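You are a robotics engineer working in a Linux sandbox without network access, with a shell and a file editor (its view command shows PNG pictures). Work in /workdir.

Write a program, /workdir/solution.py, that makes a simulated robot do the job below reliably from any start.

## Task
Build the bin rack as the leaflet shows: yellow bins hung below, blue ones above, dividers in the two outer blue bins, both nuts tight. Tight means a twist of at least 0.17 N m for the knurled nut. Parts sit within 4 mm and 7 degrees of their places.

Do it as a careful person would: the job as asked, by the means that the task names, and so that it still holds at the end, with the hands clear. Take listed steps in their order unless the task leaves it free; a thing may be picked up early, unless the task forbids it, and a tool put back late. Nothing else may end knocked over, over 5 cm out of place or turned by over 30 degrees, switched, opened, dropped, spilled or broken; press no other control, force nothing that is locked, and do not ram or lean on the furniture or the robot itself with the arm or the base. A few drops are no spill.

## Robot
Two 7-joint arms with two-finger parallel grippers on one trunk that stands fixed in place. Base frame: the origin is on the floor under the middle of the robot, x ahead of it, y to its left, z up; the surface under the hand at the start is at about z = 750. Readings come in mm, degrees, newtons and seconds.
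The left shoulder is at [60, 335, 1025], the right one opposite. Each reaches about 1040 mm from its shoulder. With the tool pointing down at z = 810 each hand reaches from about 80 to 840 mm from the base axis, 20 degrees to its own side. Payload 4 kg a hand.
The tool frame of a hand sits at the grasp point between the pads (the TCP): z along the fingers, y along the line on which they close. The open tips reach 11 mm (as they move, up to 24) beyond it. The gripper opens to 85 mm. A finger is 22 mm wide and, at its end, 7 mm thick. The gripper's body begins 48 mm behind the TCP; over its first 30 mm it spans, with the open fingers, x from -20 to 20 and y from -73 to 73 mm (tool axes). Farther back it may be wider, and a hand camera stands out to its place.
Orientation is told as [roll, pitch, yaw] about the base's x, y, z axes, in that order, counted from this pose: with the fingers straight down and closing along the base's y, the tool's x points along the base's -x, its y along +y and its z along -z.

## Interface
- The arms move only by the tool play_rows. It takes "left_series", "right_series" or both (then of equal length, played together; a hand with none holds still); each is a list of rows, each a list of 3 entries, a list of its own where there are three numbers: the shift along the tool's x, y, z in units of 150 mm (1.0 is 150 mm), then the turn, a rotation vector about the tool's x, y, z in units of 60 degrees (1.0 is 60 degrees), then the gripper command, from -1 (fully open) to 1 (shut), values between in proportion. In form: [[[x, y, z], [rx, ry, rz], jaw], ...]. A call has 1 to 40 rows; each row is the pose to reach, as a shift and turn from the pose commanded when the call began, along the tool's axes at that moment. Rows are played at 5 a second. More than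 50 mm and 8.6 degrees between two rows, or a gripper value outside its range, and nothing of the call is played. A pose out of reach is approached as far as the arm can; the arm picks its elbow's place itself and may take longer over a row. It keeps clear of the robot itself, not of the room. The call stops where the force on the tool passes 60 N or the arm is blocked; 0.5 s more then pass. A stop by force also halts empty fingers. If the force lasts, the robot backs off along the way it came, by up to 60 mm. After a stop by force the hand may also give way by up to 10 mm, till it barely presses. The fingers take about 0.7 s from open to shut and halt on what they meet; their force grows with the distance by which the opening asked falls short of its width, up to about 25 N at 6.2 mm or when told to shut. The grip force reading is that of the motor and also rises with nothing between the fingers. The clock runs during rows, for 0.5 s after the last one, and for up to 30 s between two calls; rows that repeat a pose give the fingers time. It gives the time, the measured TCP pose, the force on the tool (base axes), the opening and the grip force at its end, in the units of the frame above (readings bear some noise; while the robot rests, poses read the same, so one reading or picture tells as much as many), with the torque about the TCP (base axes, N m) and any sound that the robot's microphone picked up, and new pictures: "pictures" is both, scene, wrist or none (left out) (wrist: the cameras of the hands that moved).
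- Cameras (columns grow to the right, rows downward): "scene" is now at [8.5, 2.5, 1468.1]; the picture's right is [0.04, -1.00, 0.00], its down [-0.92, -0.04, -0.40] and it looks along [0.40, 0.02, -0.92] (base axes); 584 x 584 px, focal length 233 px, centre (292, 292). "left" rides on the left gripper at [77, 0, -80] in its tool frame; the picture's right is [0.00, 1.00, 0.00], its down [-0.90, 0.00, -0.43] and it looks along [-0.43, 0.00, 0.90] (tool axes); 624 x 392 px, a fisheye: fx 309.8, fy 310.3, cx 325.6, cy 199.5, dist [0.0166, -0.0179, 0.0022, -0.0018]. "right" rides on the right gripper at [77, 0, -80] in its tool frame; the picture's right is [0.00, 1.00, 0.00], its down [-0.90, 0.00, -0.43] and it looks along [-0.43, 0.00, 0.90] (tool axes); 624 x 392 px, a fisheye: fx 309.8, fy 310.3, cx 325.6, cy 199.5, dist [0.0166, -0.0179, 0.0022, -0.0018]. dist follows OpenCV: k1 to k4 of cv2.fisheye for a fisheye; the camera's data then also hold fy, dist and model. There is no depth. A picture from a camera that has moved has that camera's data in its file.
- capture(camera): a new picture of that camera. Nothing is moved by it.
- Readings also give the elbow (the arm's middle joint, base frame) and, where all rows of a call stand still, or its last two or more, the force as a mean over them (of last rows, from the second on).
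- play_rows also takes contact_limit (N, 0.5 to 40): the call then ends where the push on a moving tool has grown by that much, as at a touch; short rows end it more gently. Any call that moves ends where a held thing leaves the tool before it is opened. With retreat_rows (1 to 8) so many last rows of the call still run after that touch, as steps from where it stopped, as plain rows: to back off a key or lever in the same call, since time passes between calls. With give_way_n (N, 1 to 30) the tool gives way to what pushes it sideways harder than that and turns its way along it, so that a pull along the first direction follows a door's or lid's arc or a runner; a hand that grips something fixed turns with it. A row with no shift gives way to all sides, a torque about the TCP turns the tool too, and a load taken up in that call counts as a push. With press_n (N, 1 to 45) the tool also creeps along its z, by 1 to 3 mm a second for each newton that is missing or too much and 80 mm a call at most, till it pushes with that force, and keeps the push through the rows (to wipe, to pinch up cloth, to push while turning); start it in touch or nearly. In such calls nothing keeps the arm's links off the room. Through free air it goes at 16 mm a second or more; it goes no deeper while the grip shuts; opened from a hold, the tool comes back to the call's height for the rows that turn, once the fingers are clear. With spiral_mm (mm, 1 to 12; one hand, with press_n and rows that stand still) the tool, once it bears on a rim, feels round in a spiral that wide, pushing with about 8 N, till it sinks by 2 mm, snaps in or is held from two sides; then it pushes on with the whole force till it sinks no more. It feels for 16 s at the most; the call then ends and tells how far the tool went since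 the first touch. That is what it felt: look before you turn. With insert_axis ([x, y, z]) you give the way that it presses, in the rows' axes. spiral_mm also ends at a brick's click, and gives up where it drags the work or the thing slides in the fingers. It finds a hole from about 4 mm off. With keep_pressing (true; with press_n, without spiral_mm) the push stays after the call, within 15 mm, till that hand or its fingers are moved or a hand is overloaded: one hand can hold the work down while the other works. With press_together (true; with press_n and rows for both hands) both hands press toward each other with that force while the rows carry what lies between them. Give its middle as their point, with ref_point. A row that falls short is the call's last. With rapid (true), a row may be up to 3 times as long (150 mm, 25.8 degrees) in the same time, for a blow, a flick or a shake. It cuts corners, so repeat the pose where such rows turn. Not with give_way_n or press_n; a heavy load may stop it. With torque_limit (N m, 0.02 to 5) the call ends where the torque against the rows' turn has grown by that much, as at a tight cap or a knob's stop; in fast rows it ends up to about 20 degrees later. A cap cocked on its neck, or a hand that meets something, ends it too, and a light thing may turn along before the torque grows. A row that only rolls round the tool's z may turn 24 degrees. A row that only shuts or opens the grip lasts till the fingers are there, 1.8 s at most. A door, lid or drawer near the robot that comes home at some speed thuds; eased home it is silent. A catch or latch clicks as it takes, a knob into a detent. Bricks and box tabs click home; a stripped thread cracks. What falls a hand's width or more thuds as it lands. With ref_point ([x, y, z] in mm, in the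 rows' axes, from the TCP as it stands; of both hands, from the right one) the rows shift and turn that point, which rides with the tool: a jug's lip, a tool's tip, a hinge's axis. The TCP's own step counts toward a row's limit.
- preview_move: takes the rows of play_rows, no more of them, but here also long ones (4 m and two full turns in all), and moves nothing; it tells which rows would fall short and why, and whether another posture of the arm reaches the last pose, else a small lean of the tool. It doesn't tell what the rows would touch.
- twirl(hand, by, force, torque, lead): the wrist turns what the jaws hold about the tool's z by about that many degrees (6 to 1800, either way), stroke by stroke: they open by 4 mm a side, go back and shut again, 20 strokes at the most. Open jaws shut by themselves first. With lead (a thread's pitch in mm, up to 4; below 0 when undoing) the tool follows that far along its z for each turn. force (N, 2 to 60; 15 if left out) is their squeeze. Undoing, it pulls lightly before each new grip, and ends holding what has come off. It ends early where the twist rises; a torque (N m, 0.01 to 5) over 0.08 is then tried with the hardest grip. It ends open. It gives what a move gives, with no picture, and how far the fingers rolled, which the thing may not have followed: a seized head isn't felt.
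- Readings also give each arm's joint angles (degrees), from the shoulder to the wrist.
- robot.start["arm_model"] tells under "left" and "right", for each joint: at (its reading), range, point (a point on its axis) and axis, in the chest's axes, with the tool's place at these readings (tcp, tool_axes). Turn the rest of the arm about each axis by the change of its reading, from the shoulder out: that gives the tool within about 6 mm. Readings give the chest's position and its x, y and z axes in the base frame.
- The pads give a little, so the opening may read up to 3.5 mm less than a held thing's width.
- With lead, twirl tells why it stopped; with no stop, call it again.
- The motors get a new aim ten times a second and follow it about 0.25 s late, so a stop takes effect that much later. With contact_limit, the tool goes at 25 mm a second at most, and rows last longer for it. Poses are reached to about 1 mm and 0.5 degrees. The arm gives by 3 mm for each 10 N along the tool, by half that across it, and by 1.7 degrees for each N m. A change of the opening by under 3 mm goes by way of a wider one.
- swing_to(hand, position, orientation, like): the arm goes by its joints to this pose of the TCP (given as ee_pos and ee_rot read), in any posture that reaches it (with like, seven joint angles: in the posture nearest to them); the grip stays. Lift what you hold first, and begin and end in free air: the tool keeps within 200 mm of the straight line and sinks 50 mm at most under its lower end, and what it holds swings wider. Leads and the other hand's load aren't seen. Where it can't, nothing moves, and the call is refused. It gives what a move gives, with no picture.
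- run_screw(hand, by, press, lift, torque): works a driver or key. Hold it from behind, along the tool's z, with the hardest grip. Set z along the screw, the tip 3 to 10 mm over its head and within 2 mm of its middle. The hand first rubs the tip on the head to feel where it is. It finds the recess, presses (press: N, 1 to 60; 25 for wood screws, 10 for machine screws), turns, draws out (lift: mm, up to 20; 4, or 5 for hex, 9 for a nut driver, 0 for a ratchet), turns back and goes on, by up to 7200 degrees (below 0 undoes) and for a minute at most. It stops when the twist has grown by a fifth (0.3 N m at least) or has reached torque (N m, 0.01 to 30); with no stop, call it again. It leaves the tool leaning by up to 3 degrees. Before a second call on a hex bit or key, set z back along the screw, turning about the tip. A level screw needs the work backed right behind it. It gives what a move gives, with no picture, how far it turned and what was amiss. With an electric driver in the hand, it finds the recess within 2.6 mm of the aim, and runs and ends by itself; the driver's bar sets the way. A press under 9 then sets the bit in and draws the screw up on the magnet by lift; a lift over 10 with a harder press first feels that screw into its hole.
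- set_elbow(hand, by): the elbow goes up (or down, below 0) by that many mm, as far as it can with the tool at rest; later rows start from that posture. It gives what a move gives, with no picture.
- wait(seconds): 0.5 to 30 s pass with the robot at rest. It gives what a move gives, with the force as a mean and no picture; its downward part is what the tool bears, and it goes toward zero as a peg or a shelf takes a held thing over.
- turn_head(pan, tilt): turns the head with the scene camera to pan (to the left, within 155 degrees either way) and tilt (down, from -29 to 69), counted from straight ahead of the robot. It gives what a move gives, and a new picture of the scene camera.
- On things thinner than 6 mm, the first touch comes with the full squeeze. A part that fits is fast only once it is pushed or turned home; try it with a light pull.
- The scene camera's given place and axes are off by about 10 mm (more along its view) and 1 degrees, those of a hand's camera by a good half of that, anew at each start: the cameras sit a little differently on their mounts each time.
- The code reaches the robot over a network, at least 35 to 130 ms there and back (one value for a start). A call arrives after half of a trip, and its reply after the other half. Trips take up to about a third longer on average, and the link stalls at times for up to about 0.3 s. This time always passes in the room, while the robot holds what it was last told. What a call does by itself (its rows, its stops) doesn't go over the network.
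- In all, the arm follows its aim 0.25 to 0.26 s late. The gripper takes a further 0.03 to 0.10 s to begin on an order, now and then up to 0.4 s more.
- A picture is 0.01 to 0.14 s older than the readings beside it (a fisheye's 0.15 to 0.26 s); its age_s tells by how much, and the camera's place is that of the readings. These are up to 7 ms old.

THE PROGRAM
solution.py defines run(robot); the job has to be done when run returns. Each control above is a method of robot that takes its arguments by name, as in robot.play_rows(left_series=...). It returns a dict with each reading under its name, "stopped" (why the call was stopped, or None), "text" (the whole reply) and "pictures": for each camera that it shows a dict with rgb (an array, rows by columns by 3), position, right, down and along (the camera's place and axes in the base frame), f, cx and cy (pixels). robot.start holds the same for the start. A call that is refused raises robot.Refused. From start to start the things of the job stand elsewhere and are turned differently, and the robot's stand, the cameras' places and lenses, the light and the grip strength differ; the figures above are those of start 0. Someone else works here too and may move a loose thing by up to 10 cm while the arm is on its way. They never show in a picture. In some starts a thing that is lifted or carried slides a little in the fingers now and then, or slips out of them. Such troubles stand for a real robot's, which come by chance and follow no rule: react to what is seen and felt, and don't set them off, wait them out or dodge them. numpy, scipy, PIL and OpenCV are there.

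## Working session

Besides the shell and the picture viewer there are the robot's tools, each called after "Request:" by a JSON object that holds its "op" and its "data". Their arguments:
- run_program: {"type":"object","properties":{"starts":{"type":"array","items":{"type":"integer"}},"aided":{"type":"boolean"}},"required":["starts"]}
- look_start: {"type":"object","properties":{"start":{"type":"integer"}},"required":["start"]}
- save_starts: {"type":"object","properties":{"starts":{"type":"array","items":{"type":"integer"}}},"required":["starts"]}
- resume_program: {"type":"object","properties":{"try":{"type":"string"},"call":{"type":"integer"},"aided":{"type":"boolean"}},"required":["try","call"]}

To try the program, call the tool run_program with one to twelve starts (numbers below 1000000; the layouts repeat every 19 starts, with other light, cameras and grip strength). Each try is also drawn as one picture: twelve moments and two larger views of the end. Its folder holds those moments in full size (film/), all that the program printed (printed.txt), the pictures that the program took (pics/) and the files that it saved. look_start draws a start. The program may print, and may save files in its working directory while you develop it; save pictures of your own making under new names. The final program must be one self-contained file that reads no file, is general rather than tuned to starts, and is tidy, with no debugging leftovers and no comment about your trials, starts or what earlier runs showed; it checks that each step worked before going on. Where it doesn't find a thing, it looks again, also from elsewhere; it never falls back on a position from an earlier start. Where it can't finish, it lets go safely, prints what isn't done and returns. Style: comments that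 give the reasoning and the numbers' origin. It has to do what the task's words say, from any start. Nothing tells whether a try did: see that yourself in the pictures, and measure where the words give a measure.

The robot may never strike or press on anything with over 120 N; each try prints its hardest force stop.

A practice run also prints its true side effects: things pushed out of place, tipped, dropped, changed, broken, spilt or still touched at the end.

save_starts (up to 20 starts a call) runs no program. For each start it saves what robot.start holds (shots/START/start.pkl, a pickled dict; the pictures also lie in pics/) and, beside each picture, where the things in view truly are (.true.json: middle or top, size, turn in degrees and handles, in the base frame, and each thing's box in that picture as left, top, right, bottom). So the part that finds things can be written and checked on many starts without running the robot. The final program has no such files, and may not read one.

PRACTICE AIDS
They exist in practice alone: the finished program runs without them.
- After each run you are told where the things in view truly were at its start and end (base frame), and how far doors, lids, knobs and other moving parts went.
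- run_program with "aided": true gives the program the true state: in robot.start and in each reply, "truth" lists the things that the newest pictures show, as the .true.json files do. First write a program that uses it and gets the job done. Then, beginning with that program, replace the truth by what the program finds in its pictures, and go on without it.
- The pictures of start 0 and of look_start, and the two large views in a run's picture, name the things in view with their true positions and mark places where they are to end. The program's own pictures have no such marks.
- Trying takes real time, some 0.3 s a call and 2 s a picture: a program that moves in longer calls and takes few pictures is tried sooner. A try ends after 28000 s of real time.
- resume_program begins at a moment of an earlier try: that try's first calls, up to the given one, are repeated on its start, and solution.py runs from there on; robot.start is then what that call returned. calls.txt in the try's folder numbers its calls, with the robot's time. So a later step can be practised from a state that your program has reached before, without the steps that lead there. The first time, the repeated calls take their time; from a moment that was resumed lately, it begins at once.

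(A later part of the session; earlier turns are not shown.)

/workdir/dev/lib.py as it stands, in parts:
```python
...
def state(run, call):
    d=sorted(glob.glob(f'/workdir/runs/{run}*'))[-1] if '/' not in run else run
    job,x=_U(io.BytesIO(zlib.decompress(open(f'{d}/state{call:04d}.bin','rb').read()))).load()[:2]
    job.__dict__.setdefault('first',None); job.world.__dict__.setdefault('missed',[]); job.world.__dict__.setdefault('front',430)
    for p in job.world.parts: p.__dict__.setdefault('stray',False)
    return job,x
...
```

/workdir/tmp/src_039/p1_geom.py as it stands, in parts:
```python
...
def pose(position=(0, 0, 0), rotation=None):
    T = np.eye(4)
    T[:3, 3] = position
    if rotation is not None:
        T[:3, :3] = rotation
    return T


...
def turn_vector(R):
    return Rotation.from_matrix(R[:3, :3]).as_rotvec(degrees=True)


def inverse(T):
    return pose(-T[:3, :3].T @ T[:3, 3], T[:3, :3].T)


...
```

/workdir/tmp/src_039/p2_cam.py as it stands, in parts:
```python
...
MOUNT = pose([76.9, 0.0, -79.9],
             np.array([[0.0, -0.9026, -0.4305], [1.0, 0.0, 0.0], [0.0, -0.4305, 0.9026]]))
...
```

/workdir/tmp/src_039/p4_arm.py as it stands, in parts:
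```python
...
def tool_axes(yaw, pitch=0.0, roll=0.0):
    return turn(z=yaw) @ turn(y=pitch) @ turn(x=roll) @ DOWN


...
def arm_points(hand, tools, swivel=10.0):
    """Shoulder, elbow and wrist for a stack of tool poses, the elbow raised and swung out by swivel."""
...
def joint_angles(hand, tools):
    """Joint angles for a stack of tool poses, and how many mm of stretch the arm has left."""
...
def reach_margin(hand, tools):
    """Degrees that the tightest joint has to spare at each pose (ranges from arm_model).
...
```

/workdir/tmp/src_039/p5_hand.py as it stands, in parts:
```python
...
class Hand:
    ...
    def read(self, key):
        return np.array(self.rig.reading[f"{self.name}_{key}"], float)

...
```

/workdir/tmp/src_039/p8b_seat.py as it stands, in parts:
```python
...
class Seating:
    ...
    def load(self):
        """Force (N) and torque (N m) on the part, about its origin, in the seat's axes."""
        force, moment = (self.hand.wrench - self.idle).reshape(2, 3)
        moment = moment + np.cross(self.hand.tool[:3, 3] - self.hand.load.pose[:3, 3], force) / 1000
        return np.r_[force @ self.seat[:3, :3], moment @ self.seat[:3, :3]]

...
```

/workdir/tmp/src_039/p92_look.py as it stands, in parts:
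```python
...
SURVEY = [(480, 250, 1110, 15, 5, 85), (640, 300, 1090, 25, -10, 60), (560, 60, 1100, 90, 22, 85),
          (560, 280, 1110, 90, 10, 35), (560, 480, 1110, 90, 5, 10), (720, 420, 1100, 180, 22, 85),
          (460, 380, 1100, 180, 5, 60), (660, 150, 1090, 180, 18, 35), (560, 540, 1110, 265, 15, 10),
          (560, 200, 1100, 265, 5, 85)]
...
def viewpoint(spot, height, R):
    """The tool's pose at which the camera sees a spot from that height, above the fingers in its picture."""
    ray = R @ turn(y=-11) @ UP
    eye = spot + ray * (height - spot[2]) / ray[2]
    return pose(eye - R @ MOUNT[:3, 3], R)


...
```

```bash
cd /workdir; cat src/p4_arm.py; sed -n 140,244p src/p6_fit.py; grep -c "out of reach" runs/03[3789]*/dev.txt | grep -v ":0"
```

```text
# ----------------------------------------------------------------------------
# Arms: a model of their reach
# ----------------------------------------------------------------------------
# Lengths between the joints that robot.start["arm_model"] lists.
UPPER_ARM, FOREARM, WRIST_TO_TCP = 420.8, 314.4, 309.5
SIDE = {"left": 1.0, "right": -1.0}
DOWN = np.diag([-1.0, 1.0, -1.0])  # the tool's axes at roll, pitch, yaw = 0


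def tool_axes(yaw, pitch=0.0, roll=0.0):
    return turn(z=yaw) @ turn(y=pitch) @ turn(x=roll) @ DOWN


def shoulder(hand):
    return np.array([60.0, SIDE[hand] * 335.0, 1025.0])


def arm_points(hand, tools, swivel=10.0):
    """Shoulder, elbow and wrist for a stack of tool poses, the elbow raised and swung out by swivel."""
    root, wrist = shoulder(hand), tools[:, :3, 3] - WRIST_TO_TCP * tools[:, :3, 2]
    length = np.linalg.norm(wrist - root, axis=1, keepdims=True)
    ahead = (wrist - root) / length
    above = unit(UP - ahead * ahead[:, 2:])
    out = np.cos(np.radians(swivel)) * above + SIDE[hand] * np.sin(np.radians(swivel)) * np.cross(above, ahead)
    cosine = np.clip((UPPER_ARM ** 2 + length ** 2 - FOREARM ** 2) / (2 * UPPER_ARM * length), -1, 1 - 1e-9)
    return root, root + UPPER_ARM * (ahead * cosine + out * np.sqrt(1 - cosine ** 2)), wrist


def arms_apart(hand, tools, other, other_tool, other_elbow=None):
    """For each pose, how near the middle lines of the two arms come, from the elbows to the grippers."""
    def spine(name, poses, known_elbow=None):
        _, elbow, wrist = arm_points(name, poses)
        elbow = elbow if known_elbow is None else known_elbow[None]
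        s = np.linspace(0, 1, 7)[None, :, None]
        flange = poses[:, :3, 3] - 100 * poses[:, :3, 2]
        return np.concatenate([a[:, None] + s * (b - a)[:, None] for a, b in ((elbow, wrist), (wrist, flange))], 1)

    apart = spine(hand, tools)[:, :, None] - spine(other, other_tool[None], other_elbow)[0]
    return np.linalg.norm(apart, axis=3).min((1, 2))


def joint_angles(hand, tools):
    """Joint angles for a stack of tool poses, and how many mm of stretch the arm has left."""
    def about(axis, angles):
        return Rotation.from_euler(axis, angles[:, None]).as_matrix()

    side = SIDE[hand]
    root, elbow, wrist = arm_points(hand, tools)
    upper = (elbow - root) / UPPER_ARM
    q1, q2 = np.arctan2(upper[:, 1], upper[:, 0]), np.arccos(np.clip(upper[:, 2], -1, 1))
    R = about("z", q1) @ about("y", q2)
    fore = np.einsum("nji,nj->ni", R, unit(wrist - elbow))
    q3, q4 = np.arctan2(fore[:, 1], fore[:, 0]), np.arccos(np.clip(fore[:, 2], -1, 1))
    W = (R @ about("z", q3) @ about("y", q4)).transpose(0, 2, 1) @ tools[:, :3, :3]
    q5, q6 = np.arctan2(W[:, 1, 2], W[:, 0, 2]), np.arccos(np.clip(W[:, 2, 2], -1, 1))
    q7 = np.arctan2(-W[:, 2, 1], W[:, 2, 0])
    angles = np.degrees(np.stack([-side * q1, q2, side * q3, q4, side * q5, q6, side * q7], 1))
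    return angles, UPPER_ARM + FOREARM - np.linalg.norm(wrist - root, axis=1)


def reach_margin(hand, tools):
    """Degrees that the tightest joint has to spare at each pose (ranges from arm_model).

    The wrist is kept bent and off its side, since rows cannot follow through its singular pose.
    """
    q, stretch = joint_angles(hand, tools)
    return np.min([np.minimum(q[:, 3] - 2, 2.0 * stretch), 145 - q[:, 3], 126 - q[:, 1],
                   150 - np.abs(q[:, 4]), q[:, 5] - 8, 117 - q[:, 5], 175 - np.abs(q[:, 6])], axis=0)


def blend(A, B, shares, long_way=False):
    """Poses between A and B: the tool's axis swings the short way and it rolls either way."""
    def split(R):
        axis = np.cross(-UP, R[:, 2])
        swing = unit(axis) * np.arctan2(np.linalg.norm(axis), -R[2, 2])
        rest = cv2.Rodrigues(-swing)[0] @ R @ DOWN
        return swing, np.arctan2(rest[1, 0], rest[0, 0])

    (swing_a, roll_a), (swing_b, roll_b) = split(A[:3, :3]), split(B[:3, :3])
    roll = (roll_b - roll_a + np.pi) % (2 * np.pi) - np.pi
    if long_way:
        roll -= np.copysign(2 * np.pi, roll)
    s = np.asarray(shares, float)[:, None]
    poses = np.tile(np.eye(4), (len(s), 1, 1))
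    poses[:, :3, :3] = (Rotation.from_rotvec(swing_a + s * (swing_b - swing_a))
                        * Rotation.from_rotvec((roll_a + s * roll) * UP)).as_matrix() @ DOWN
    poses[:, :3, 3] = A[:3, 3] + s * (B[:3, 3] - A[:3, 3])
    return poses


def sweep(hand, A, B, count=24):
    """Poses from A to B, rolling the way on which the last joint does not pass its stop."""
    shares = np.linspace(0, 1, count + 1)
    poses = blend(A, B, shares)
    if np.abs(np.diff(joint_angles(hand, poses)[0][:, 6])).max() > 180:
        poses = blend(A, B, shares, long_way=True)
    return poses


def find_mount(views):
    """A first guess of the camera's place on the tool, from where the pads show."""
    sights = [Sight.of_pads(view) for view in views]
    best = np.zeros(3)
    for pitch, count in ((2.0, 7), (0.7, 3)):  # the camera may be some 12 mm off its given place
        shifts = best + pitch * np.array(list(itertools.product(range(-count, count + 1), repeat=3)))
        score = 0
        for sight in sights:
            view = sight.view
            light = np.log(cv2.GaussianBlur(view.image.mean(2), (0, 0), 1.3 * pitch) + 15)
            slope = np.dstack([cv2.Sobel(light, -1, 1, 0), cv2.Sobel(light, -1, 0, 1)]) * pitch
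            points = apply(view.tool, sight.points[::2])
            along = unit(view.project(points + sight.tangents[::2] @ view.tool[:3, :3].T) - view.project(points))
            found = view.sample(view.project(points - (shifts @ view.tool[:3, :3].T)[:, None]), slope)
            score = score + np.minimum(np.abs(found[..., 0] * along[:, 1] - found[..., 1] * along[:, 0]), 2).mean(1)
        best = shifts[np.argmax(score)]
    return shifted(MOUNT, best)


def matched_rays(views):
    """Pairs of rays, in camera axes, to the same spots in two views: (view, view, rays, rays)."""
    sift, found = cv2.SIFT_create(1500, contrastThreshold=0.02), []
    for view in views:
        # Laid flat on the table, a spot looks much the same from anywhere.
        grid = Grid(view.on_plane([view.centre[0], 130.0], TABLE_Z)[:2], (420, 420), 1.3)
        pixels, valid = grid.pixels(view, TABLE_Z + 25)
        grey = view.sample(pixels).mean(2)
        grey = np.clip(128 * (grey / max(np.median(grey[valid]), 1)) ** 0.7, 0, 255).astype(np.uint8)
        spots, codes = sift.detectAndCompute(grey, cv2.erode(valid.astype(np.uint8), np.ones((9, 9))))
        if len(spots) > 10:
            spots = view.sample(np.array([[s.pt for s in spots]]), pixels)[0]
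            found.append((view, view.camera_rays(spots), codes))
    pairs = []
    for (a, rays_a, codes_a), (b, rays_b, codes_b) in itertools.combinations(found, 2):
        good = [(m.queryIdx, m.trainIdx) for m, n in cv2.BFMatcher().knnMatch(codes_a, codes_b, 2)
                if m.distance < 0.75 * n.distance]
        if good and np.linalg.norm(a.eye - b.eye) > 60:
            i, j = np.array(good).T
            pairs.append((a, b, rays_a[i], rays_b[j]))
    return pairs


def crossings(pairs):
    """Where the matched rays pass each other, how far apart, and the sine of their angle."""
    columns = []
    for a, b, rays_a, rays_b in pairs:
        u, v, base = rays_a @ a.camera[:3, :3].T, rays_b @ b.camera[:3, :3].T, b.eye - a.eye
        normal = np.cross(u, v)
        sine = np.maximum(np.linalg.norm(normal, axis=1), 1e-3)
        depth = (np.cross(base, v) * normal).sum(1) / sine ** 2
        columns.append((a.eye + u * depth[:, None], normal @ base / sine, sine))
    return (np.concatenate(c) for c in zip(*columns))


def level_mount(mount, views, pairs):
    """Turns the camera about the pads, which it already sees aright, till matched rays meet."""
    def turned(angles):
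        trial = nudged(mount, np.r_[0, 0, 0, angles], np.array([0.0, 0.0, 15.0]))
        for view in views:
            view.set_mount(trial)
        return trial

    turned(np.zeros(3))
    points, apart, sine = crossings(pairs)
    likely = (np.abs(apart) < 15) & (sine > 0.15) & (np.abs(points[:, 2] - TABLE_Z - 100) < 130)

    def misfit(angles):
        turned(angles)
        return np.r_[list(crossings(pairs))[1][likely], angles]

    return turned(least_squares(misfit, np.zeros(3), loss="cauchy", f_scale=1.5, diff_step=1e-3).x)


def calibrate(mount, views, parts, blurs=(3, 2.5, 2, 1.5, 1.2, 1, 0.8, 0.7, 0.7)):
    """The camera's pose on the tool at which the pads and the parts agree best in all views."""
    size = 6 + 6 * len(parts)
    # A step's cost: the mount and the parts may move, but by a few mm and degrees at a time.
    damping = np.diag(np.tile([0.3, 0.3, 0.3, 1.0, 1.0, 1.0], len(parts) + 1))
    for step, blur in enumerate(blurs):
        for view in views:
            view.set_mount(mount)
        if step % 3 == 0:
            sights = [(None, Sight.of_pads(view)) for view in views]
            sights += [(i, Sight.of_part(view, part, parts)) for view in views for i, part in enumerate(parts)
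                       if np.linalg.norm(part.middle - view.eye) < 480]
        H, g = damping.copy(), np.zeros(size)
        for i, sight in sights:
            if len(sight.points) < 5:
                continue
            view = sight.view
            points, pull, misfit, weight = sight.equations(view.tool if i is None else parts[i].pose, blur)
            J, columns = -twist_columns(points, pull, view.eye) @ np.kron(np.eye(2), view.camera[:3, :3]), np.arange(6)
            if i is not None:
                J, columns = np.c_[J, twist_columns(points, pull, parts[i].middle)], np.r_[0:6, 6 * i + 6:6 * i + 12]
            H[np.ix_(columns, columns)] += J.T @ (J * weight[:, None])
            g[columns] += J.T @ (weight * misfit)
        steps = 1.3 * np.linalg.solve(H, g).reshape(-1, 6)
        mount = mount @ pose(steps[0, :3], turn(*steps[0, 3:]))
        for part, change in zip(parts, steps[1:]):
            part.pose = nudged(part.pose, change, part.middle)
    for view in views:
        view.set_mount(mount)
    return mount
runs/037_start48/dev.txt:1
runs/038_start40/dev.txt:1
runs/039_start62/dev.txt:16
```

Request:
{"op": "save_starts", "data": {"starts": [62]}}

```text
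shots/62: start.pkl, pics/000_scene.true.json, pics/000_right.true.json, pics/000_left.true.json
```

```bash
cd /workdir; export OMP_NUM_THREADS=1; cat > tmp/t.py <<'EOF'
exec(open('/workdir/dev/lib.py').read())
import os
for s in sorted(map(int,os.listdir('shots'))):
    r=pickle.load(open(f'shots/{s}/start.pkl','rb')); out=[]
    for n in ('left','right'):
        T=pose(r[n+'_ee_pos'],tool_axes(*r[n+'_ee_rot'][::-1]))
        q=joint_angles(n,T[None])[0][0]
        out+=[np.round(r[n+'_ee_pos']).astype(int),np.round(r[n+'_joint angles']).astype(int),int(q[6]),int(np.linalg.norm(arm_points(n,T[None])[1][0]-r[n+'_elbow']))]
    print(s,*out)
print([j['range'] for j in r['arm_model']['left']['joints']] if 'joints' in r['arm_model']['left'] else r['arm_model']['left'])
for x,y,h,yaw,pitch,o in SURVEY:
    g=viewpoint(np.array([x,y,770.]),h,tool_axes(yaw,pitch)); print(g[:3,3].round(),joint_angles('left',g[None])[0][0].round(),reach_margin('left',g[None]).round())
for run in ('039_start62','039_start38','039_start44'):
    cs=sorted(int(f[-8:-4]) for f in glob.glob(f'runs/{run}/state*.bin'))
    job,_=state(run,cs[2])
    print(run,[np.r_[(inverse(MOUNT)@h.mount)[:3,3],turn_vector(inverse(MOUNT)@h.mount)].round(1) for h in job.rig.hands],[round(p.score,2) for p in job.world.parts if hasattr(p,'score')])
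EOF
python tmp/t.py 2>&1 | cut -c1-260 | head -50
```

```text
0 [ 508  194 1054] [ -5  26 -35  77  14  82 151] 155 33 [ 411 -206 1101] [-32  21 -73  86  20  88 140] 151 77
1 [530 121 996] [  5  34 -33  74  18  77 142] 148 42 [ 468 -277 1008] [-40  40 -83  93  40  83 133] 162 180
2 [ 435  148 1053] [ -4  20 -42  86  14  79 141] 145 29 [ 476 -262 1011] [-34  34 -72  91  33  79 139] 161 130
3 [ 518  164 1038] [ -3  30 -39  75  19  82 145] 152 47 [ 510 -187  994] [-10  32 -46  84  23  74 143] 153 67
4 [544 311 997] [-29  37 -56  80  31  79 152] 169 100 [ 435 -148 1090] [ -3  19 -40  81  12  85 143] 146 26
5 [ 415  198 1082] [  1  11 -23  89   4  81 155] 150 19 [ 453  -79 1086] [ 21  22 -18  72   7  86 142] 140 6
6 [ 449  100 1070] [ 14  21 -25  78   9  83 142] 141 9 [ 448 -308 1068] [-48  34 -87  89  34  90 141] 167 162
7 [ 504  204 1040] [ -7  26 -36  80  15  79 151] 156 33 [ 423 -180 1080] [-12  16 -46  86  12  82 146] 149 22
8 [ 474  265 1058] [-20  20 -41  85  13  80 158] 162 29 [ 512 -181  994] [-10  33 -48  83  25  75 141] 153 74
9 [ 475  265 1021] [-10  19 -26  91   8  72 163] 161 2 [ 510 -188 1021] [-11  30 -47  80  22  79 144] 154 64
10 [546 309 995] [-33  43 -68  80  39  83 146] 169 144 [ 502 -208 1054] [-16  28 -51  78  22  83 146] 156 68
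11 [ 522  151 1026] [  1  30 -34  75  17  80 146] 151 37 [ 420 -188 1092] [-15  16 -48  85  12  84 147] 149 23
12 [ 503  206 1055] [ -8  25 -38  78  15  82 151] 156 35 [ 520 -157 1004] [ -4  32 -41  78  21  77 142] 151 58
13 [ 500  214 1025] [ -8  25 -34  83  14  76 153] 156 28 [ 479 -257 1083] [-31  28 -67  80  26  88 146] 161 100
14 [ 494  226 1001] [-11  25 -36  88  15  72 152] 157 31 [ 492 -232  995] [-24  33 -60  89  29  75 141] 157 101
15 [ 436  146 1091] [  1  18 -36  80  10  85 144] 145 17 [ 461 -288 1078] [-42  32 -81  85  32  90 143] 165 138
16 [531 113 998] [  6  35 -34  73  19  78 141] 147 44 [ 456 -296 1021] [-45  40 -87  94  40  85 134] 165 187
17 [ 525  139 1030] [  0  33 -40  72  21  82 142] 150 56 [ 451 -303 1026] [-46  40 -88  94  40  86 135] 166 188
18 [ 488  238 1020] [-14  24 -38  87  15  74 154] 159 33 [ 442 -125 1094] [  7  19 -31  77  10  86 143] 144 14
62 [ 517  355 1064] [  36   29   65   80  -26   88 -152] 175 169 [ 436 -146 1087] [ -2  19 -40  81  12  85 143] 145 25
{'at': [35.81, 29.14, 65.31, 79.62, -26.29, 87.48, -152.32], 'range': [[-175.0, 175.0], [-126.0, 126.0], [-175.0, 175.0], [2.0, 145.0], [-175.0, 175.0], [-117.0, 117.0], [-175.0, 175.0]], 'point': [[60.0, 330.0, -128.4], [63.1, 334.4, 0.0], [149.9, 279.6, 183.
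[ 513.  259. 1024.] [ -4.  26. -20.  79.   6.  81. 150.] [25.]
[ 610.  286. 1025.] [ -2.  29. -18.  74.  16.  71. 138.] [37.]
[560. 166. 997.] [ -5.  30. -18.  80. -14.  67.  85.] [50.]
[ 560.  336. 1018.] [-17.  29. -18.  76.  -1.  77.  91.] [40.]
[ 560.  514. 1024.] [-31.  34. -16.  65.   4.  84. 107.] [33.]
[614. 420. 997.] [-26.  24. -22.  92.   8.  44.   3.] [36.]
[ 425.  380. 1014.] [-50.  10. -49. 106.   8.  63.  -2.] [39.]
[572. 150. 990.] [  9.  25. -21.  90.  22.  52. -39.] [44.]
[ 553.  463. 1013.] [-18.  27. -19.  80.  25.  74. -91.] [43.]
[ 557.  165. 1014.] [  13.   33.  -16.   69.   14.   82. -114.] [35.]
039_start62 [array([-0.6,  0.7,  0.6, -0.1,  0.9,  0.2]), array([ 1.3, -3.3,  5.5, -0.7,  0.7,  0.5])] [np.float64(0.66), np.float64(0.78), np.float64(0.72), np.float64(0.71), np.float64(0.7), np.float64(0.7), np.float64(0.65), np.float64(0.49), np.float64(0.4
039_start38 [array([-0.8, -3.8,  0.2, -0.5, -0.5, -0.1]), array([ 1. ,  1.1, -5.1, -0.3,  0.2, -0.5])] [np.float64(0.73), np.float64(0.78), np.float64(0.78), np.float64(0.77), np.float64(0.75), np.float64(0.71), np.float64(0.71), np.float64(0.62), np.float64(0
039_start44 [array([-3.7,  2.8,  1.6, -0.1,  0.4, -0.4]), array([  1. ,   2.3, -14. ,  -0.3,  -0.2,   0.1])] [np.float64(0.67), np.float64(0.75), np.float64(0.71), np.float64(0.67), np.float64(0.61), np.float64(0.65), np.float64(0.64), np.float64(0.6), np.floa
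```

```bash
cd /workdir; cat src/p1_geom.py src/p2_cam.py src/p3a_shape.py src/p3b_parts.py
```

```text
import collections
import copy
import functools
import itertools

import cv2
import numpy as np
from scipy import ndimage
from scipy.optimize import least_squares, linear_sum_assignment
from scipy.spatial import ConvexHull
from scipy.spatial.transform import Rotation

# ----------------------------------------------------------------------------
# Poses: 4 x 4 matrices in the base frame, mm and degrees
# ----------------------------------------------------------------------------
TABLE_Z = 750.0
X, Y, Z = np.eye(3)
UP = Z


def pose(position=(0, 0, 0), rotation=None):
    T = np.eye(4)
    T[:3, 3] = position
    if rotation is not None:
        T[:3, :3] = rotation
    return T


def turn(x=0.0, y=0.0, z=0.0):
    """The rotation matrix of a rotation vector in degrees."""
    return cv2.Rodrigues(np.radians(np.array([x, y, z], float)))[0]


def turn_vector(R):
    return Rotation.from_matrix(R[:3, :3]).as_rotvec(degrees=True)


def inverse(T):
    return pose(-T[:3, :3].T @ T[:3, 3], T[:3, :3].T)


def apply(T, points):
    return np.asarray(points, float) @ T[:3, :3].T + T[:3, 3]


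def shifted(T, shift):
    return pose(shift) @ T


def backed(tool, distance):
    return tool @ pose(-distance * Z)


def nudged(T, step, centre):
    """T shifted by step[:3] and turned by step[3:] about a centre, all in base axes."""
    R = turn(*step[3:])
    return pose(centre + step[:3] + R @ (T[:3, 3] - centre), R @ T[:3, :3])


def unit(v):
    return v / np.maximum(np.linalg.norm(v, axis=-1, keepdims=True), 1e-9)


def heading(T):
    return np.degrees(np.arctan2(T[1, 0], T[0, 0]))


def lean(T):
    return np.degrees(np.arccos(np.clip(T[2, 2], -1, 1)))


def gap(A, B):
    """How far two poses are apart: (mm, degrees)."""
    return (np.linalg.norm(A[:3, 3] - B[:3, 3]),
            np.linalg.norm(turn_vector(A[:3, :3].T @ B[:3, :3])))


# ----------------------------------------------------------------------------
# Hand cameras
# ----------------------------------------------------------------------------
# The camera's nominal place on the tool, from the robot's description.
MOUNT = pose([76.9, 0.0, -79.9],
             np.array([[0.0, -0.9026, -0.4305], [1.0, 0.0, 0.0], [0.0, -0.4305, 0.9026]]))


class View:
    """A fisheye picture with the pose of the tool that carried the camera."""

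    def __init__(self, picture, opening, mount=MOUNT):
        axes = np.array([picture["right"], picture["down"], picture["along"]], float).T
        told = pose(picture["position"], Rotation.from_matrix(axes).as_matrix())
        self.tool = told @ inverse(MOUNT)
        self.rgb = np.ascontiguousarray(picture["rgb"][..., :3])
        self.focal = np.array([picture["f"], picture["fy"]], float)
        self.centre = np.array([picture["cx"], picture["cy"]], float)
        self.dist = np.array(picture["dist"], float)
        self.opening = opening
        self.clear, self.colours = None, {}
        self.hand, self.bodies = None, []  # whose camera it is, and the other hand as it stood
        self.set_mount(mount)

    def image(self):
        return cv2.GaussianBlur(self.rgb.astype(np.float32), (0, 0), 0.6)

    def packed(self):
        """A copy without the bulky pictures derived from it."""
        view = copy.copy(self)
        view.__dict__.pop("image", None)
        view.clear, view.colours = None, {}
        return view

    def set_mount(self, mount):
        self.camera = self.tool @ mount
        self.eye = self.camera[:3, 3]

    def _bend(self, angle):
        a2 = angle * angle
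        k = self.dist
        return angle * (1 + a2 * (k[0] + a2 * (k[1] + a2 * (k[2] + a2 * k[3]))))

    def project(self, points):
        c = (points - self.eye) @ self.camera[:3, :3]
        radius = np.maximum(np.hypot(c[..., 0], c[..., 1]), 1e-9)
        angle = np.arctan2(radius, c[..., 2])
        # The lens formula folds back beyond the picture's rim; keep such points outside.
        bent = np.where(angle < 1.25, self._bend(angle), 9.0)
        return c[..., :2] * (bent / radius)[..., None] * self.focal + self.centre

    def camera_rays(self, pixels):
        d = (np.asarray(pixels, float) - self.centre) / self.focal
        bent = np.maximum(np.linalg.norm(d, axis=-1), 1e-9)
        angle = bent.copy()
        for _ in range(6):
            angle += bent - self._bend(angle)
        return np.concatenate([d * (np.sin(angle) / bent)[..., None], np.cos(angle)[..., None]], -1)

    def rays(self, pixels):
        return self.camera_rays(pixels) @ self.camera[:3, :3].T

    def on_plane(self, pixels, z):
        d = self.rays(pixels)
        return self.eye + d * ((z - self.eye[2]) / np.minimum(d[..., 2], -1e-3))[..., None]

    def shows(self, pixels):
        """Which pixels lie well inside both the picture and the lens's image circle."""
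        height, width = self.rgb.shape[:2]
        x, y = pixels[..., 0], pixels[..., 1]
        return ((x > 5) & (x < width - 6) & (y > 5) & (y < height - 6)
                & (np.hypot(x - self.centre[0], y - self.centre[1]) < 312))

    def sample(self, pixels, image=None):
        return cv2.remap(self.image if image is None else image, pixels.astype(np.float32), None, cv2.INTER_LINEAR)

    def edges_near(self, points, tangents, reach):
        """The three strongest picture edges within reach pixels of each model point.

        Gives the points' pixels, the normals there, and the edges' offsets and contrasts.
        """
        pixels = self.project(points)
        along = unit(self.project(points + 0.5 * tangents) - pixels)
        across = np.c_[-along[:, 1], along[:, 0]]
        offsets = np.arange(-reach - 1, reach + 1.01, 0.5)
        line = pixels[:, None] + offsets[None, :, None] * across[:, None]
        profile = sum(cv2.remap(self.image, (line + a * along[:, None]).astype(np.float32), None, cv2.INTER_CUBIC)
                      for a in (-1.2, 0, 1.2)) / 3
        # Contrast counts relative to the brightness there, so that shade and exposure matter little.
        step = np.linalg.norm(profile[:, 2:] - profile[:, :-2], axis=2)
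        step /= 0.5 * np.linalg.norm(profile, axis=2).mean(1, keepdims=True) + 40
        peaks = np.where((step[:, 1:-1] > step[:, 2:]) & (step[:, 1:-1] >= step[:, :-2]), step[:, 1:-1], 0)
        best = np.argsort(-peaks, axis=1)[:, :3]
        a, b, c = (np.take_along_axis(step, best + k, 1) for k in (0, 1, 2))
        fine = np.clip(0.25 * (a - c) / np.minimum(a - 2 * b + c, -1e-6), -0.5, 0.5)
        return pixels, across, offsets[best + 2] + fine, np.take_along_axis(peaks, best, 1)


# ----------------------------------------------------------------------------
# Shapes: unions of convex prisms
# ----------------------------------------------------------------------------
class Prism:
    """A convex outline drawn out from lo to hi along one axis (0, 1, 2 = x, y, z).

    The outline lies in the other two axes, taken in their order.  The side
    edges of a round prism show only where they form its outline.
    """

    def __init__(self, outline, lo, hi, axis=2, round_=False):
        outline = np.array(outline, float)
        lo, hi = min(lo, hi), max(lo, hi)
        low, high = (np.insert(outline, axis, level, axis=1) for level in (lo, hi))
        self.corners = np.vstack([low, high])
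        along = np.eye(3)[axis]
        sides = unit(np.cross(np.roll(low, -1, 0) - low, along))
        sides *= np.sign(((low - low.mean(0)) * sides).sum(1))[:, None]
        self.planes = np.vstack([np.c_[sides, -(sides * low).sum(1)],
                                 np.r_[-along, lo], np.r_[along, -hi]])
        self.edges = []  # (start, end, normals of the two faces, smooth)
        for i, normal in enumerate(sides):
            j = (i + 1) % len(sides)
            self.edges += [(low[i], low[j], (normal, -along), False),
                           (high[i], high[j], (normal, along), False),
                           (low[j], high[j], (normal, sides[j]), round_)]


def box(x, y, z):
    return Prism([(x[0], y[0]), (x[1], y[0]), (x[1], y[1]), (x[0], y[1])], *z)


def oval(x, y, rx, ry, count=24):
    a = np.arange(count) * 2 * np.pi / count
    grow = 2 / (1 + np.cos(np.pi / count))  # the polygon straddles the true curve
    return np.c_[x + grow * rx * np.cos(a), y + grow * ry * np.sin(a)]


def cylinder(x, y, radius, z, count=24):
    return Prism(oval(x, y, radius, radius, count), *z, round_=True)


def rim(outline, z, facing):
    """The edges round the mouth of a hole in a level face."""
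    points = np.c_[outline, np.full(len(outline), z)]
    normal = UP * facing
    return [(p, q, (normal, normal), False) for p, q in zip(points, np.roll(points, -1, 0))]


class Shape:
    """Solids with sample points along the edges that their union really has."""

    def __init__(self, solids, rims=(), spacing=2.5):
        self.solids = solids
        self.planes = np.vstack([s.planes for s in solids])
        self.starts = np.cumsum([0] + [len(s.planes) for s in solids[:-1]])
        self.corners = np.vstack([s.corners for s in solids])
        self.low, self.high = self.corners.min(0), self.corners.max(0)
        self.middle = (self.low + self.high) / 2
        self.radius = np.linalg.norm(self.corners - self.middle, axis=1).max()
        # Points spread through the body, where its colour shows from any side.
        self.core = np.vstack([c.mean(0) + share * (c[::max(1, len(c) // 12)] - c.mean(0))
                               for c in (s.corners for s in solids) for share in (0.3, 0.7)])
        rows = []
        for p, q, normals, smooth in [e for s in solids for e in s.edges] + list(rims):
            length = np.linalg.norm(q - p)
            count = max(1, round(length / spacing))
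            rows += [(p + (q - p) * (i + 0.5) / count, unit(q - p), normals, smooth, length / count)
                     for i in range(count)]
        points, tangents, normals, smooth, lengths = (np.array(c) for c in zip(*rows))
        # An edge of one solid is no edge of the union where another solid carries on
        # one of its faces or covers it.
        a, b = normals[:, 0], normals[:, 1]
        is_rim = (a * b).sum(1) > 0.999
        on_a, on_b = np.cross(tangents, a), np.cross(tangents, b)
        on_a *= np.sign((on_a * b).sum(1))[:, None]
        on_b *= np.sign((on_b * a).sum(1))[:, None]
        buried = ((self.distance(points + 0.6 * on_a - 0.02 * a) < 0)
                  | (self.distance(points + 0.6 * on_b - 0.02 * b) < 0)
                  | (self.distance(points + 0.1 * (a + b)) < 0))
        self.keep = is_rim | ~buried
        self.points, self.tangents, self.normals, self.smooth, self.lengths = (
            c[self.keep] for c in (points, tangents, normals, smooth, lengths))

    def distance(self, points):
        """Signed distance to the nearest solid; beyond a corner it errs on the short side."""
        heights = points @ self.planes[:, :3].T + self.planes[:, 3]
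        return np.maximum.reduceat(heights, self.starts, axis=1).min(1)

    def crosses(self, starts, ends, grow=0.0):
        """Which of the straight paths pass through the shape, grown by so many mm."""
        height = starts @ self.planes[:, :3].T + self.planes[:, 3] - grow
        rate = (ends - starts) @ self.planes[:, :3].T
        t = -height / np.where(np.abs(rate) < 1e-9, 1e-9, rate)
        enter = np.maximum.reduceat(np.where(rate <= -1e-9, t, 0.0), self.starts, axis=1)
        leave = np.minimum.reduceat(np.where(rate > -1e-9, t, 1.0), self.starts, axis=1)
        return (np.maximum(enter, 0) < np.minimum(leave, 1)).any(1)

    def visible(self, eye):
        """Indices of the edge samples seen from eye, and which of them form the outline."""
        facing = np.einsum("nij,nj->ni", self.normals, eye - self.points) > 0
        contour = facing[:, 0] != facing[:, 1]
        index = np.flatnonzero(contour | (facing.all(1) & ~self.smooth))
        points = self.points[index]
        index = index[~self.crosses(points, eye + 0 * points, -0.1)]
        points = self.points[index] + 0.3 * unit(self.normals[index].sum(1))
        return index, contour[index] & ~self.crosses(points, 2 * points - eye, -0.1)


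# ----------------------------------------------------------------------------
# The kit's parts and the gripper, as measured in hand-camera pictures (mm)
# ----------------------------------------------------------------------------
POST_X, POST_TOP, COLLAR_TOP = 150.0, 160.0, 20.0
BLOCK_HEIGHT, SLEEVE_HEIGHT, SIGN_BLOCK_HEIGHT, NUT_HEIGHT = 36.0, 36.0, 17.5, 20.0
NOTCHES = (-102.0, -34.0, 34.0, 102.0)
BIN_WALL, HOOK_Y, HOOK_Z, SLOT_Y = 2.6, 36.1, 37.4, -1.8  # the middle and ceiling of the hook's gap


def make_bin():
    """Origin under its middle, +y toward the hook."""
    side = [(-32, 0), (33.7, 0), (33.7, 39.4), (-20.6, 39.4), (-40.7, 21), (-40.7, 10.3)]
    inner = (BIN_WALL - 26.9, 26.9 - BIN_WALL)
    solids = [Prism(side, s * 26.9, s * inner[1], 0) for s in (-1, 1)]
    solids += [box(inner, (31.1, 33.7), (0, 39.4)), box(inner, (-32, 31.1), (0, BIN_WALL)),
               box(inner, (-40.7, -38.1), (10.3, 21)),
               Prism([(-32, 0), (-32, BIN_WALL), (-38.1, 10.3), (-40.7, 10.3)], *inner, 0),
               box((-20, 20), (33.7, 40.7), (37, 39.4)), box((-20, 20), (38.3, 40.7), (26.4, 37))]
    solids += [box((s * inner[1], s * 21.3), (SLOT_Y + 2 * t, SLOT_Y + 5.6 * t), (BIN_WALL, 35.2))
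               for s in (-1, 1) for t in (-1, 1)]  # the ribs that form the divider's slots
    return Shape(solids)


def make_crosspiece(height, between):
    """Two end blocks with holes for the posts, and what joins them; x runs along it."""
    blocks = [box((s * 139.1, s * 160.9), (-8.9, 8.9), (0, height)) for s in (-1, 1)]
    rims = [edge for s in (-1, 1) for z, facing in ((height, 1), (0, -1))
            for edge in rim(oval(s * POST_X, 0, 5.4, 4.5, 12), z, facing)]
    return Shape(blocks + between, rims)


def make_rail():
    teeth = [Prism([(x - 12.8, 35.6), (x + 12.8, 35.6), (x + 10, 41.6), (x - 10, 41.6)], -1.6, 1.6, 1)
             for x in (-68, 0, 68)]
    teeth += [Prism([(s * 123.2, 35.6), (s * 138.7, 35.6), (s * 136, 41.6), (s * 126, 41.6)], -1.6, 1.6, 1)
              for s in (-1, 1)]
    return make_crosspiece(35.6, teeth + [box((-139.1, 139.1), (-1.6, 1.6), (0, 35.6))])


def make_turned(steps, bore):
    """A round part from (radius, bottom, top) steps, with a hole through it."""
    hole = oval(0, 0, bore, bore, 12)
    return Shape([cylinder(0, 0, radius, z) for radius, *z in steps],
                 rim(hole, steps[-1][2], 1) + rim(hole, 0, -1))


def divider_solids(y):
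    return [box((-23.2, 23.2), (y - 1.4, y + 1.4), (0, 34)), box((-10.9, 10.9), (y - 1.4, y + 1.4), (34, 47.3))]


HOLDER_SLOTS = (-22.5, 22.5)
HOLDER_BLOCK = box((-31, 31), (-36.5, 36.5), (0, 9.5))
SHAPES = {
    # The foot's origin lies between the posts; the bins hang over its plate, on the -y side.
    "foot": Shape([box((-165, 165), (-105, 25), (0, 6))]
                  + [cylinder(s * POST_X, 0, radius, z, 16) for s in (-1, 1)
                     for radius, z in ((8.6, (6, COLLAR_TOP)), (3.9, (COLLAR_TOP, POST_TOP - 2)))]),
    "bin": make_bin(),
    "rail": make_rail(),
    "sign": make_crosspiece(17.2, [box((-139.1, 139.1), (-4.8, 4.8), (9.3, 17.2)),
                                   box((-99.7, 99.7), (-1.7, 1.7), (17.2, 51.3))]),
    "sleeve": make_turned([(9.8, 0, 35.7)], 4.9),
    "nut": make_turned([(7.9, 0, 9.7), (12, 9.7, NUT_HEIGHT)], 4.0),
    "divider": Shape(divider_solids(0)),
    "holder": Shape([HOLDER_BLOCK]),
    # Alone, a white divider hardly shows from afar; the pair in its wooden holder does.
    "full holder": Shape([solid for y in HOLDER_SLOTS for solid in divider_solids(y)] + [HOLDER_BLOCK]),
}
COLOURS = {"foot": "grey", "rail": "grey", "sign": "dark", "sleeve": "black", "nut": "red",
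           "divider": "grey", "holder": "pale", "full holder": "pale"}


def tip_depth(opening):
    """How far the fingertips reach beyond the TCP: they swing on links 57.15 mm long."""
    return 11 + np.sqrt(57.15 ** 2 - (opening / 2 - 5.5) ** 2) - np.sqrt(57.15 ** 2 - 37.05 ** 2)


@functools.lru_cache(None)
def pad_shape(opening):
    """The finger ends as the camera sees them; their near edge is bevelled."""
    y, tip = opening / 2, tip_depth(opening) + 0.3
    return Shape([box((-10.8, 10.0), (s * y, s * (y + 7)), (tip - 37.5, tip)) for s in (-1, 1)], spacing=1.5)


@functools.lru_cache(None)
def gripper_shape(opening, with_camera=True, filled=False):
    """The hand at an opening in whole mm, a little larger than it is; filled, nothing may pass between its fingers."""
    y, tip = opening / 2, tip_depth(opening)
    knee = min(63 + opening / 7, 70), -60 - 0.3 * opening  # the outer links' joint stays wide as the fingers shut
    solids = [box((-20, 20), (-38, 38), (-100, -48))]
    for s in (-1, 1):
        solids += [box((-11, 11), (s * y, s * (y + 7)), (tip - 38, tip)),
                   Prism([(s * (y + 7), tip - 5), (s * (y + 11), tip - 7), (s * (y + 14), tip - 20),
                          (s * (y + 14), tip - 44), (s * (y + 7), tip - 44)], -9, 9, 0),
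                   Prism([(s * y, tip - 39), (s * (y + 15), tip - 42), (s * 38, -100), (s * 5, -100)], -19, 19, 0),
                   Prism([(s * y, tip - 39), (s * (y + 33), tip - 42), (s * knee[0], knee[1]), (s * 58, -100),
                          (s * 5, -100)], -15, 15, 0)]
    if filled:
        solids.append(box((-11, 11), (-y - 7, y + 7), (-48, tip_depth(0))))
    if with_camera:
        solids += [cylinder(0, 0, 45, (-310, -90), 8), box((-55, -20), (-16, 16), (-122, -82)),
                   box((64, 99), (-14, 14), (-118, -80)), box((20, 72), (-47, 47), (-168, -112))]
    return Shape(solids, spacing=6)


class Part:
    def __init__(self, kind, T, colour=None, shape=None, placed=False):
        self.kind, self.pose, self.colour = kind, T, colour or COLOURS.get(kind)
        self.shape, self.placed = shape or SHAPES[kind], placed
        self.stray = False  # it had to be looked for anew, and may lie anyhow and in the way

    @property
    def middle(self):
        return apply(self.pose, self.shape.middle)

    def __str__(self):
        return f"{self.colour} bin" if self.kind == "bin" else self.kind
```

```bash
cd /workdir; awk 'length>120{print FILENAME": "FNR": "$0}' src/*.py; grep -n "note" src/*.py | grep -v "^\S* *self.note(.*)$"; grep -n "press_n\|give_way_n" src/*.py
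```

```text
src/p8a_plan.py: 99:     grasps = {"bin": all_round((0, 28, 19.7), Z, 39.4, (4,), 4) + pinches((0, -39.4, 17), Y, -Z, BIN_WALL, (3,), cost=4),
src/p8a_plan.py: 277:         costs = (0.05 * poses[:, 2, 3] + 0.15 * np.maximum(0, self.front + 50 - (poses @ np.r_[part.shape.middle, 1])[:, 0])
src/p8a_plan.py: 281:             bodies = [(part.shape, poses[i])] + [(gripper, backed(T[i], d)) for T in (MEETINGS, takers) for d in (0, STANDOFF)]
src/p8b_seat.py: 39:         self.note("leg", height, self.shift, stop, np.round(self.load()[:3], 1), self.load()[3:], np.round(self.bearing(), 1))
src/p8b_seat.py: 121:         as_taken, as_seen = (apply(hand.aim @ T, hand.load.shape.middle)[2] for T in (inverse(hand.grasp.pose), hand.grip))
src/p92_look.py: 215:         self.note("OFF", score, np.r_[(inverse(place.pose) @ part.pose)[:3, 3], turn_vector(inverse(place.pose) @ part.pose)])
src/p8b_seat.py:24:    def __init__(self, hand, seat, observe, note):
src/p8b_seat.py:25:        self.hand, self.seat, self.observe, self.note = hand, seat, observe, note
src/p90_job.py:84:    def note(self, *words):
src/p94_work.py:125:        seating = Seating(hand, place.pose, lambda: self.observe(hand, watcher), self.note)
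src/p94_work.py:141:        part, seating = hand.load, Seating(hand, place.pose, None, self.note)
src/p5_hand.py:195:                if (stop and not touched) or "press_n" in options or "give_way_n" in options:
```

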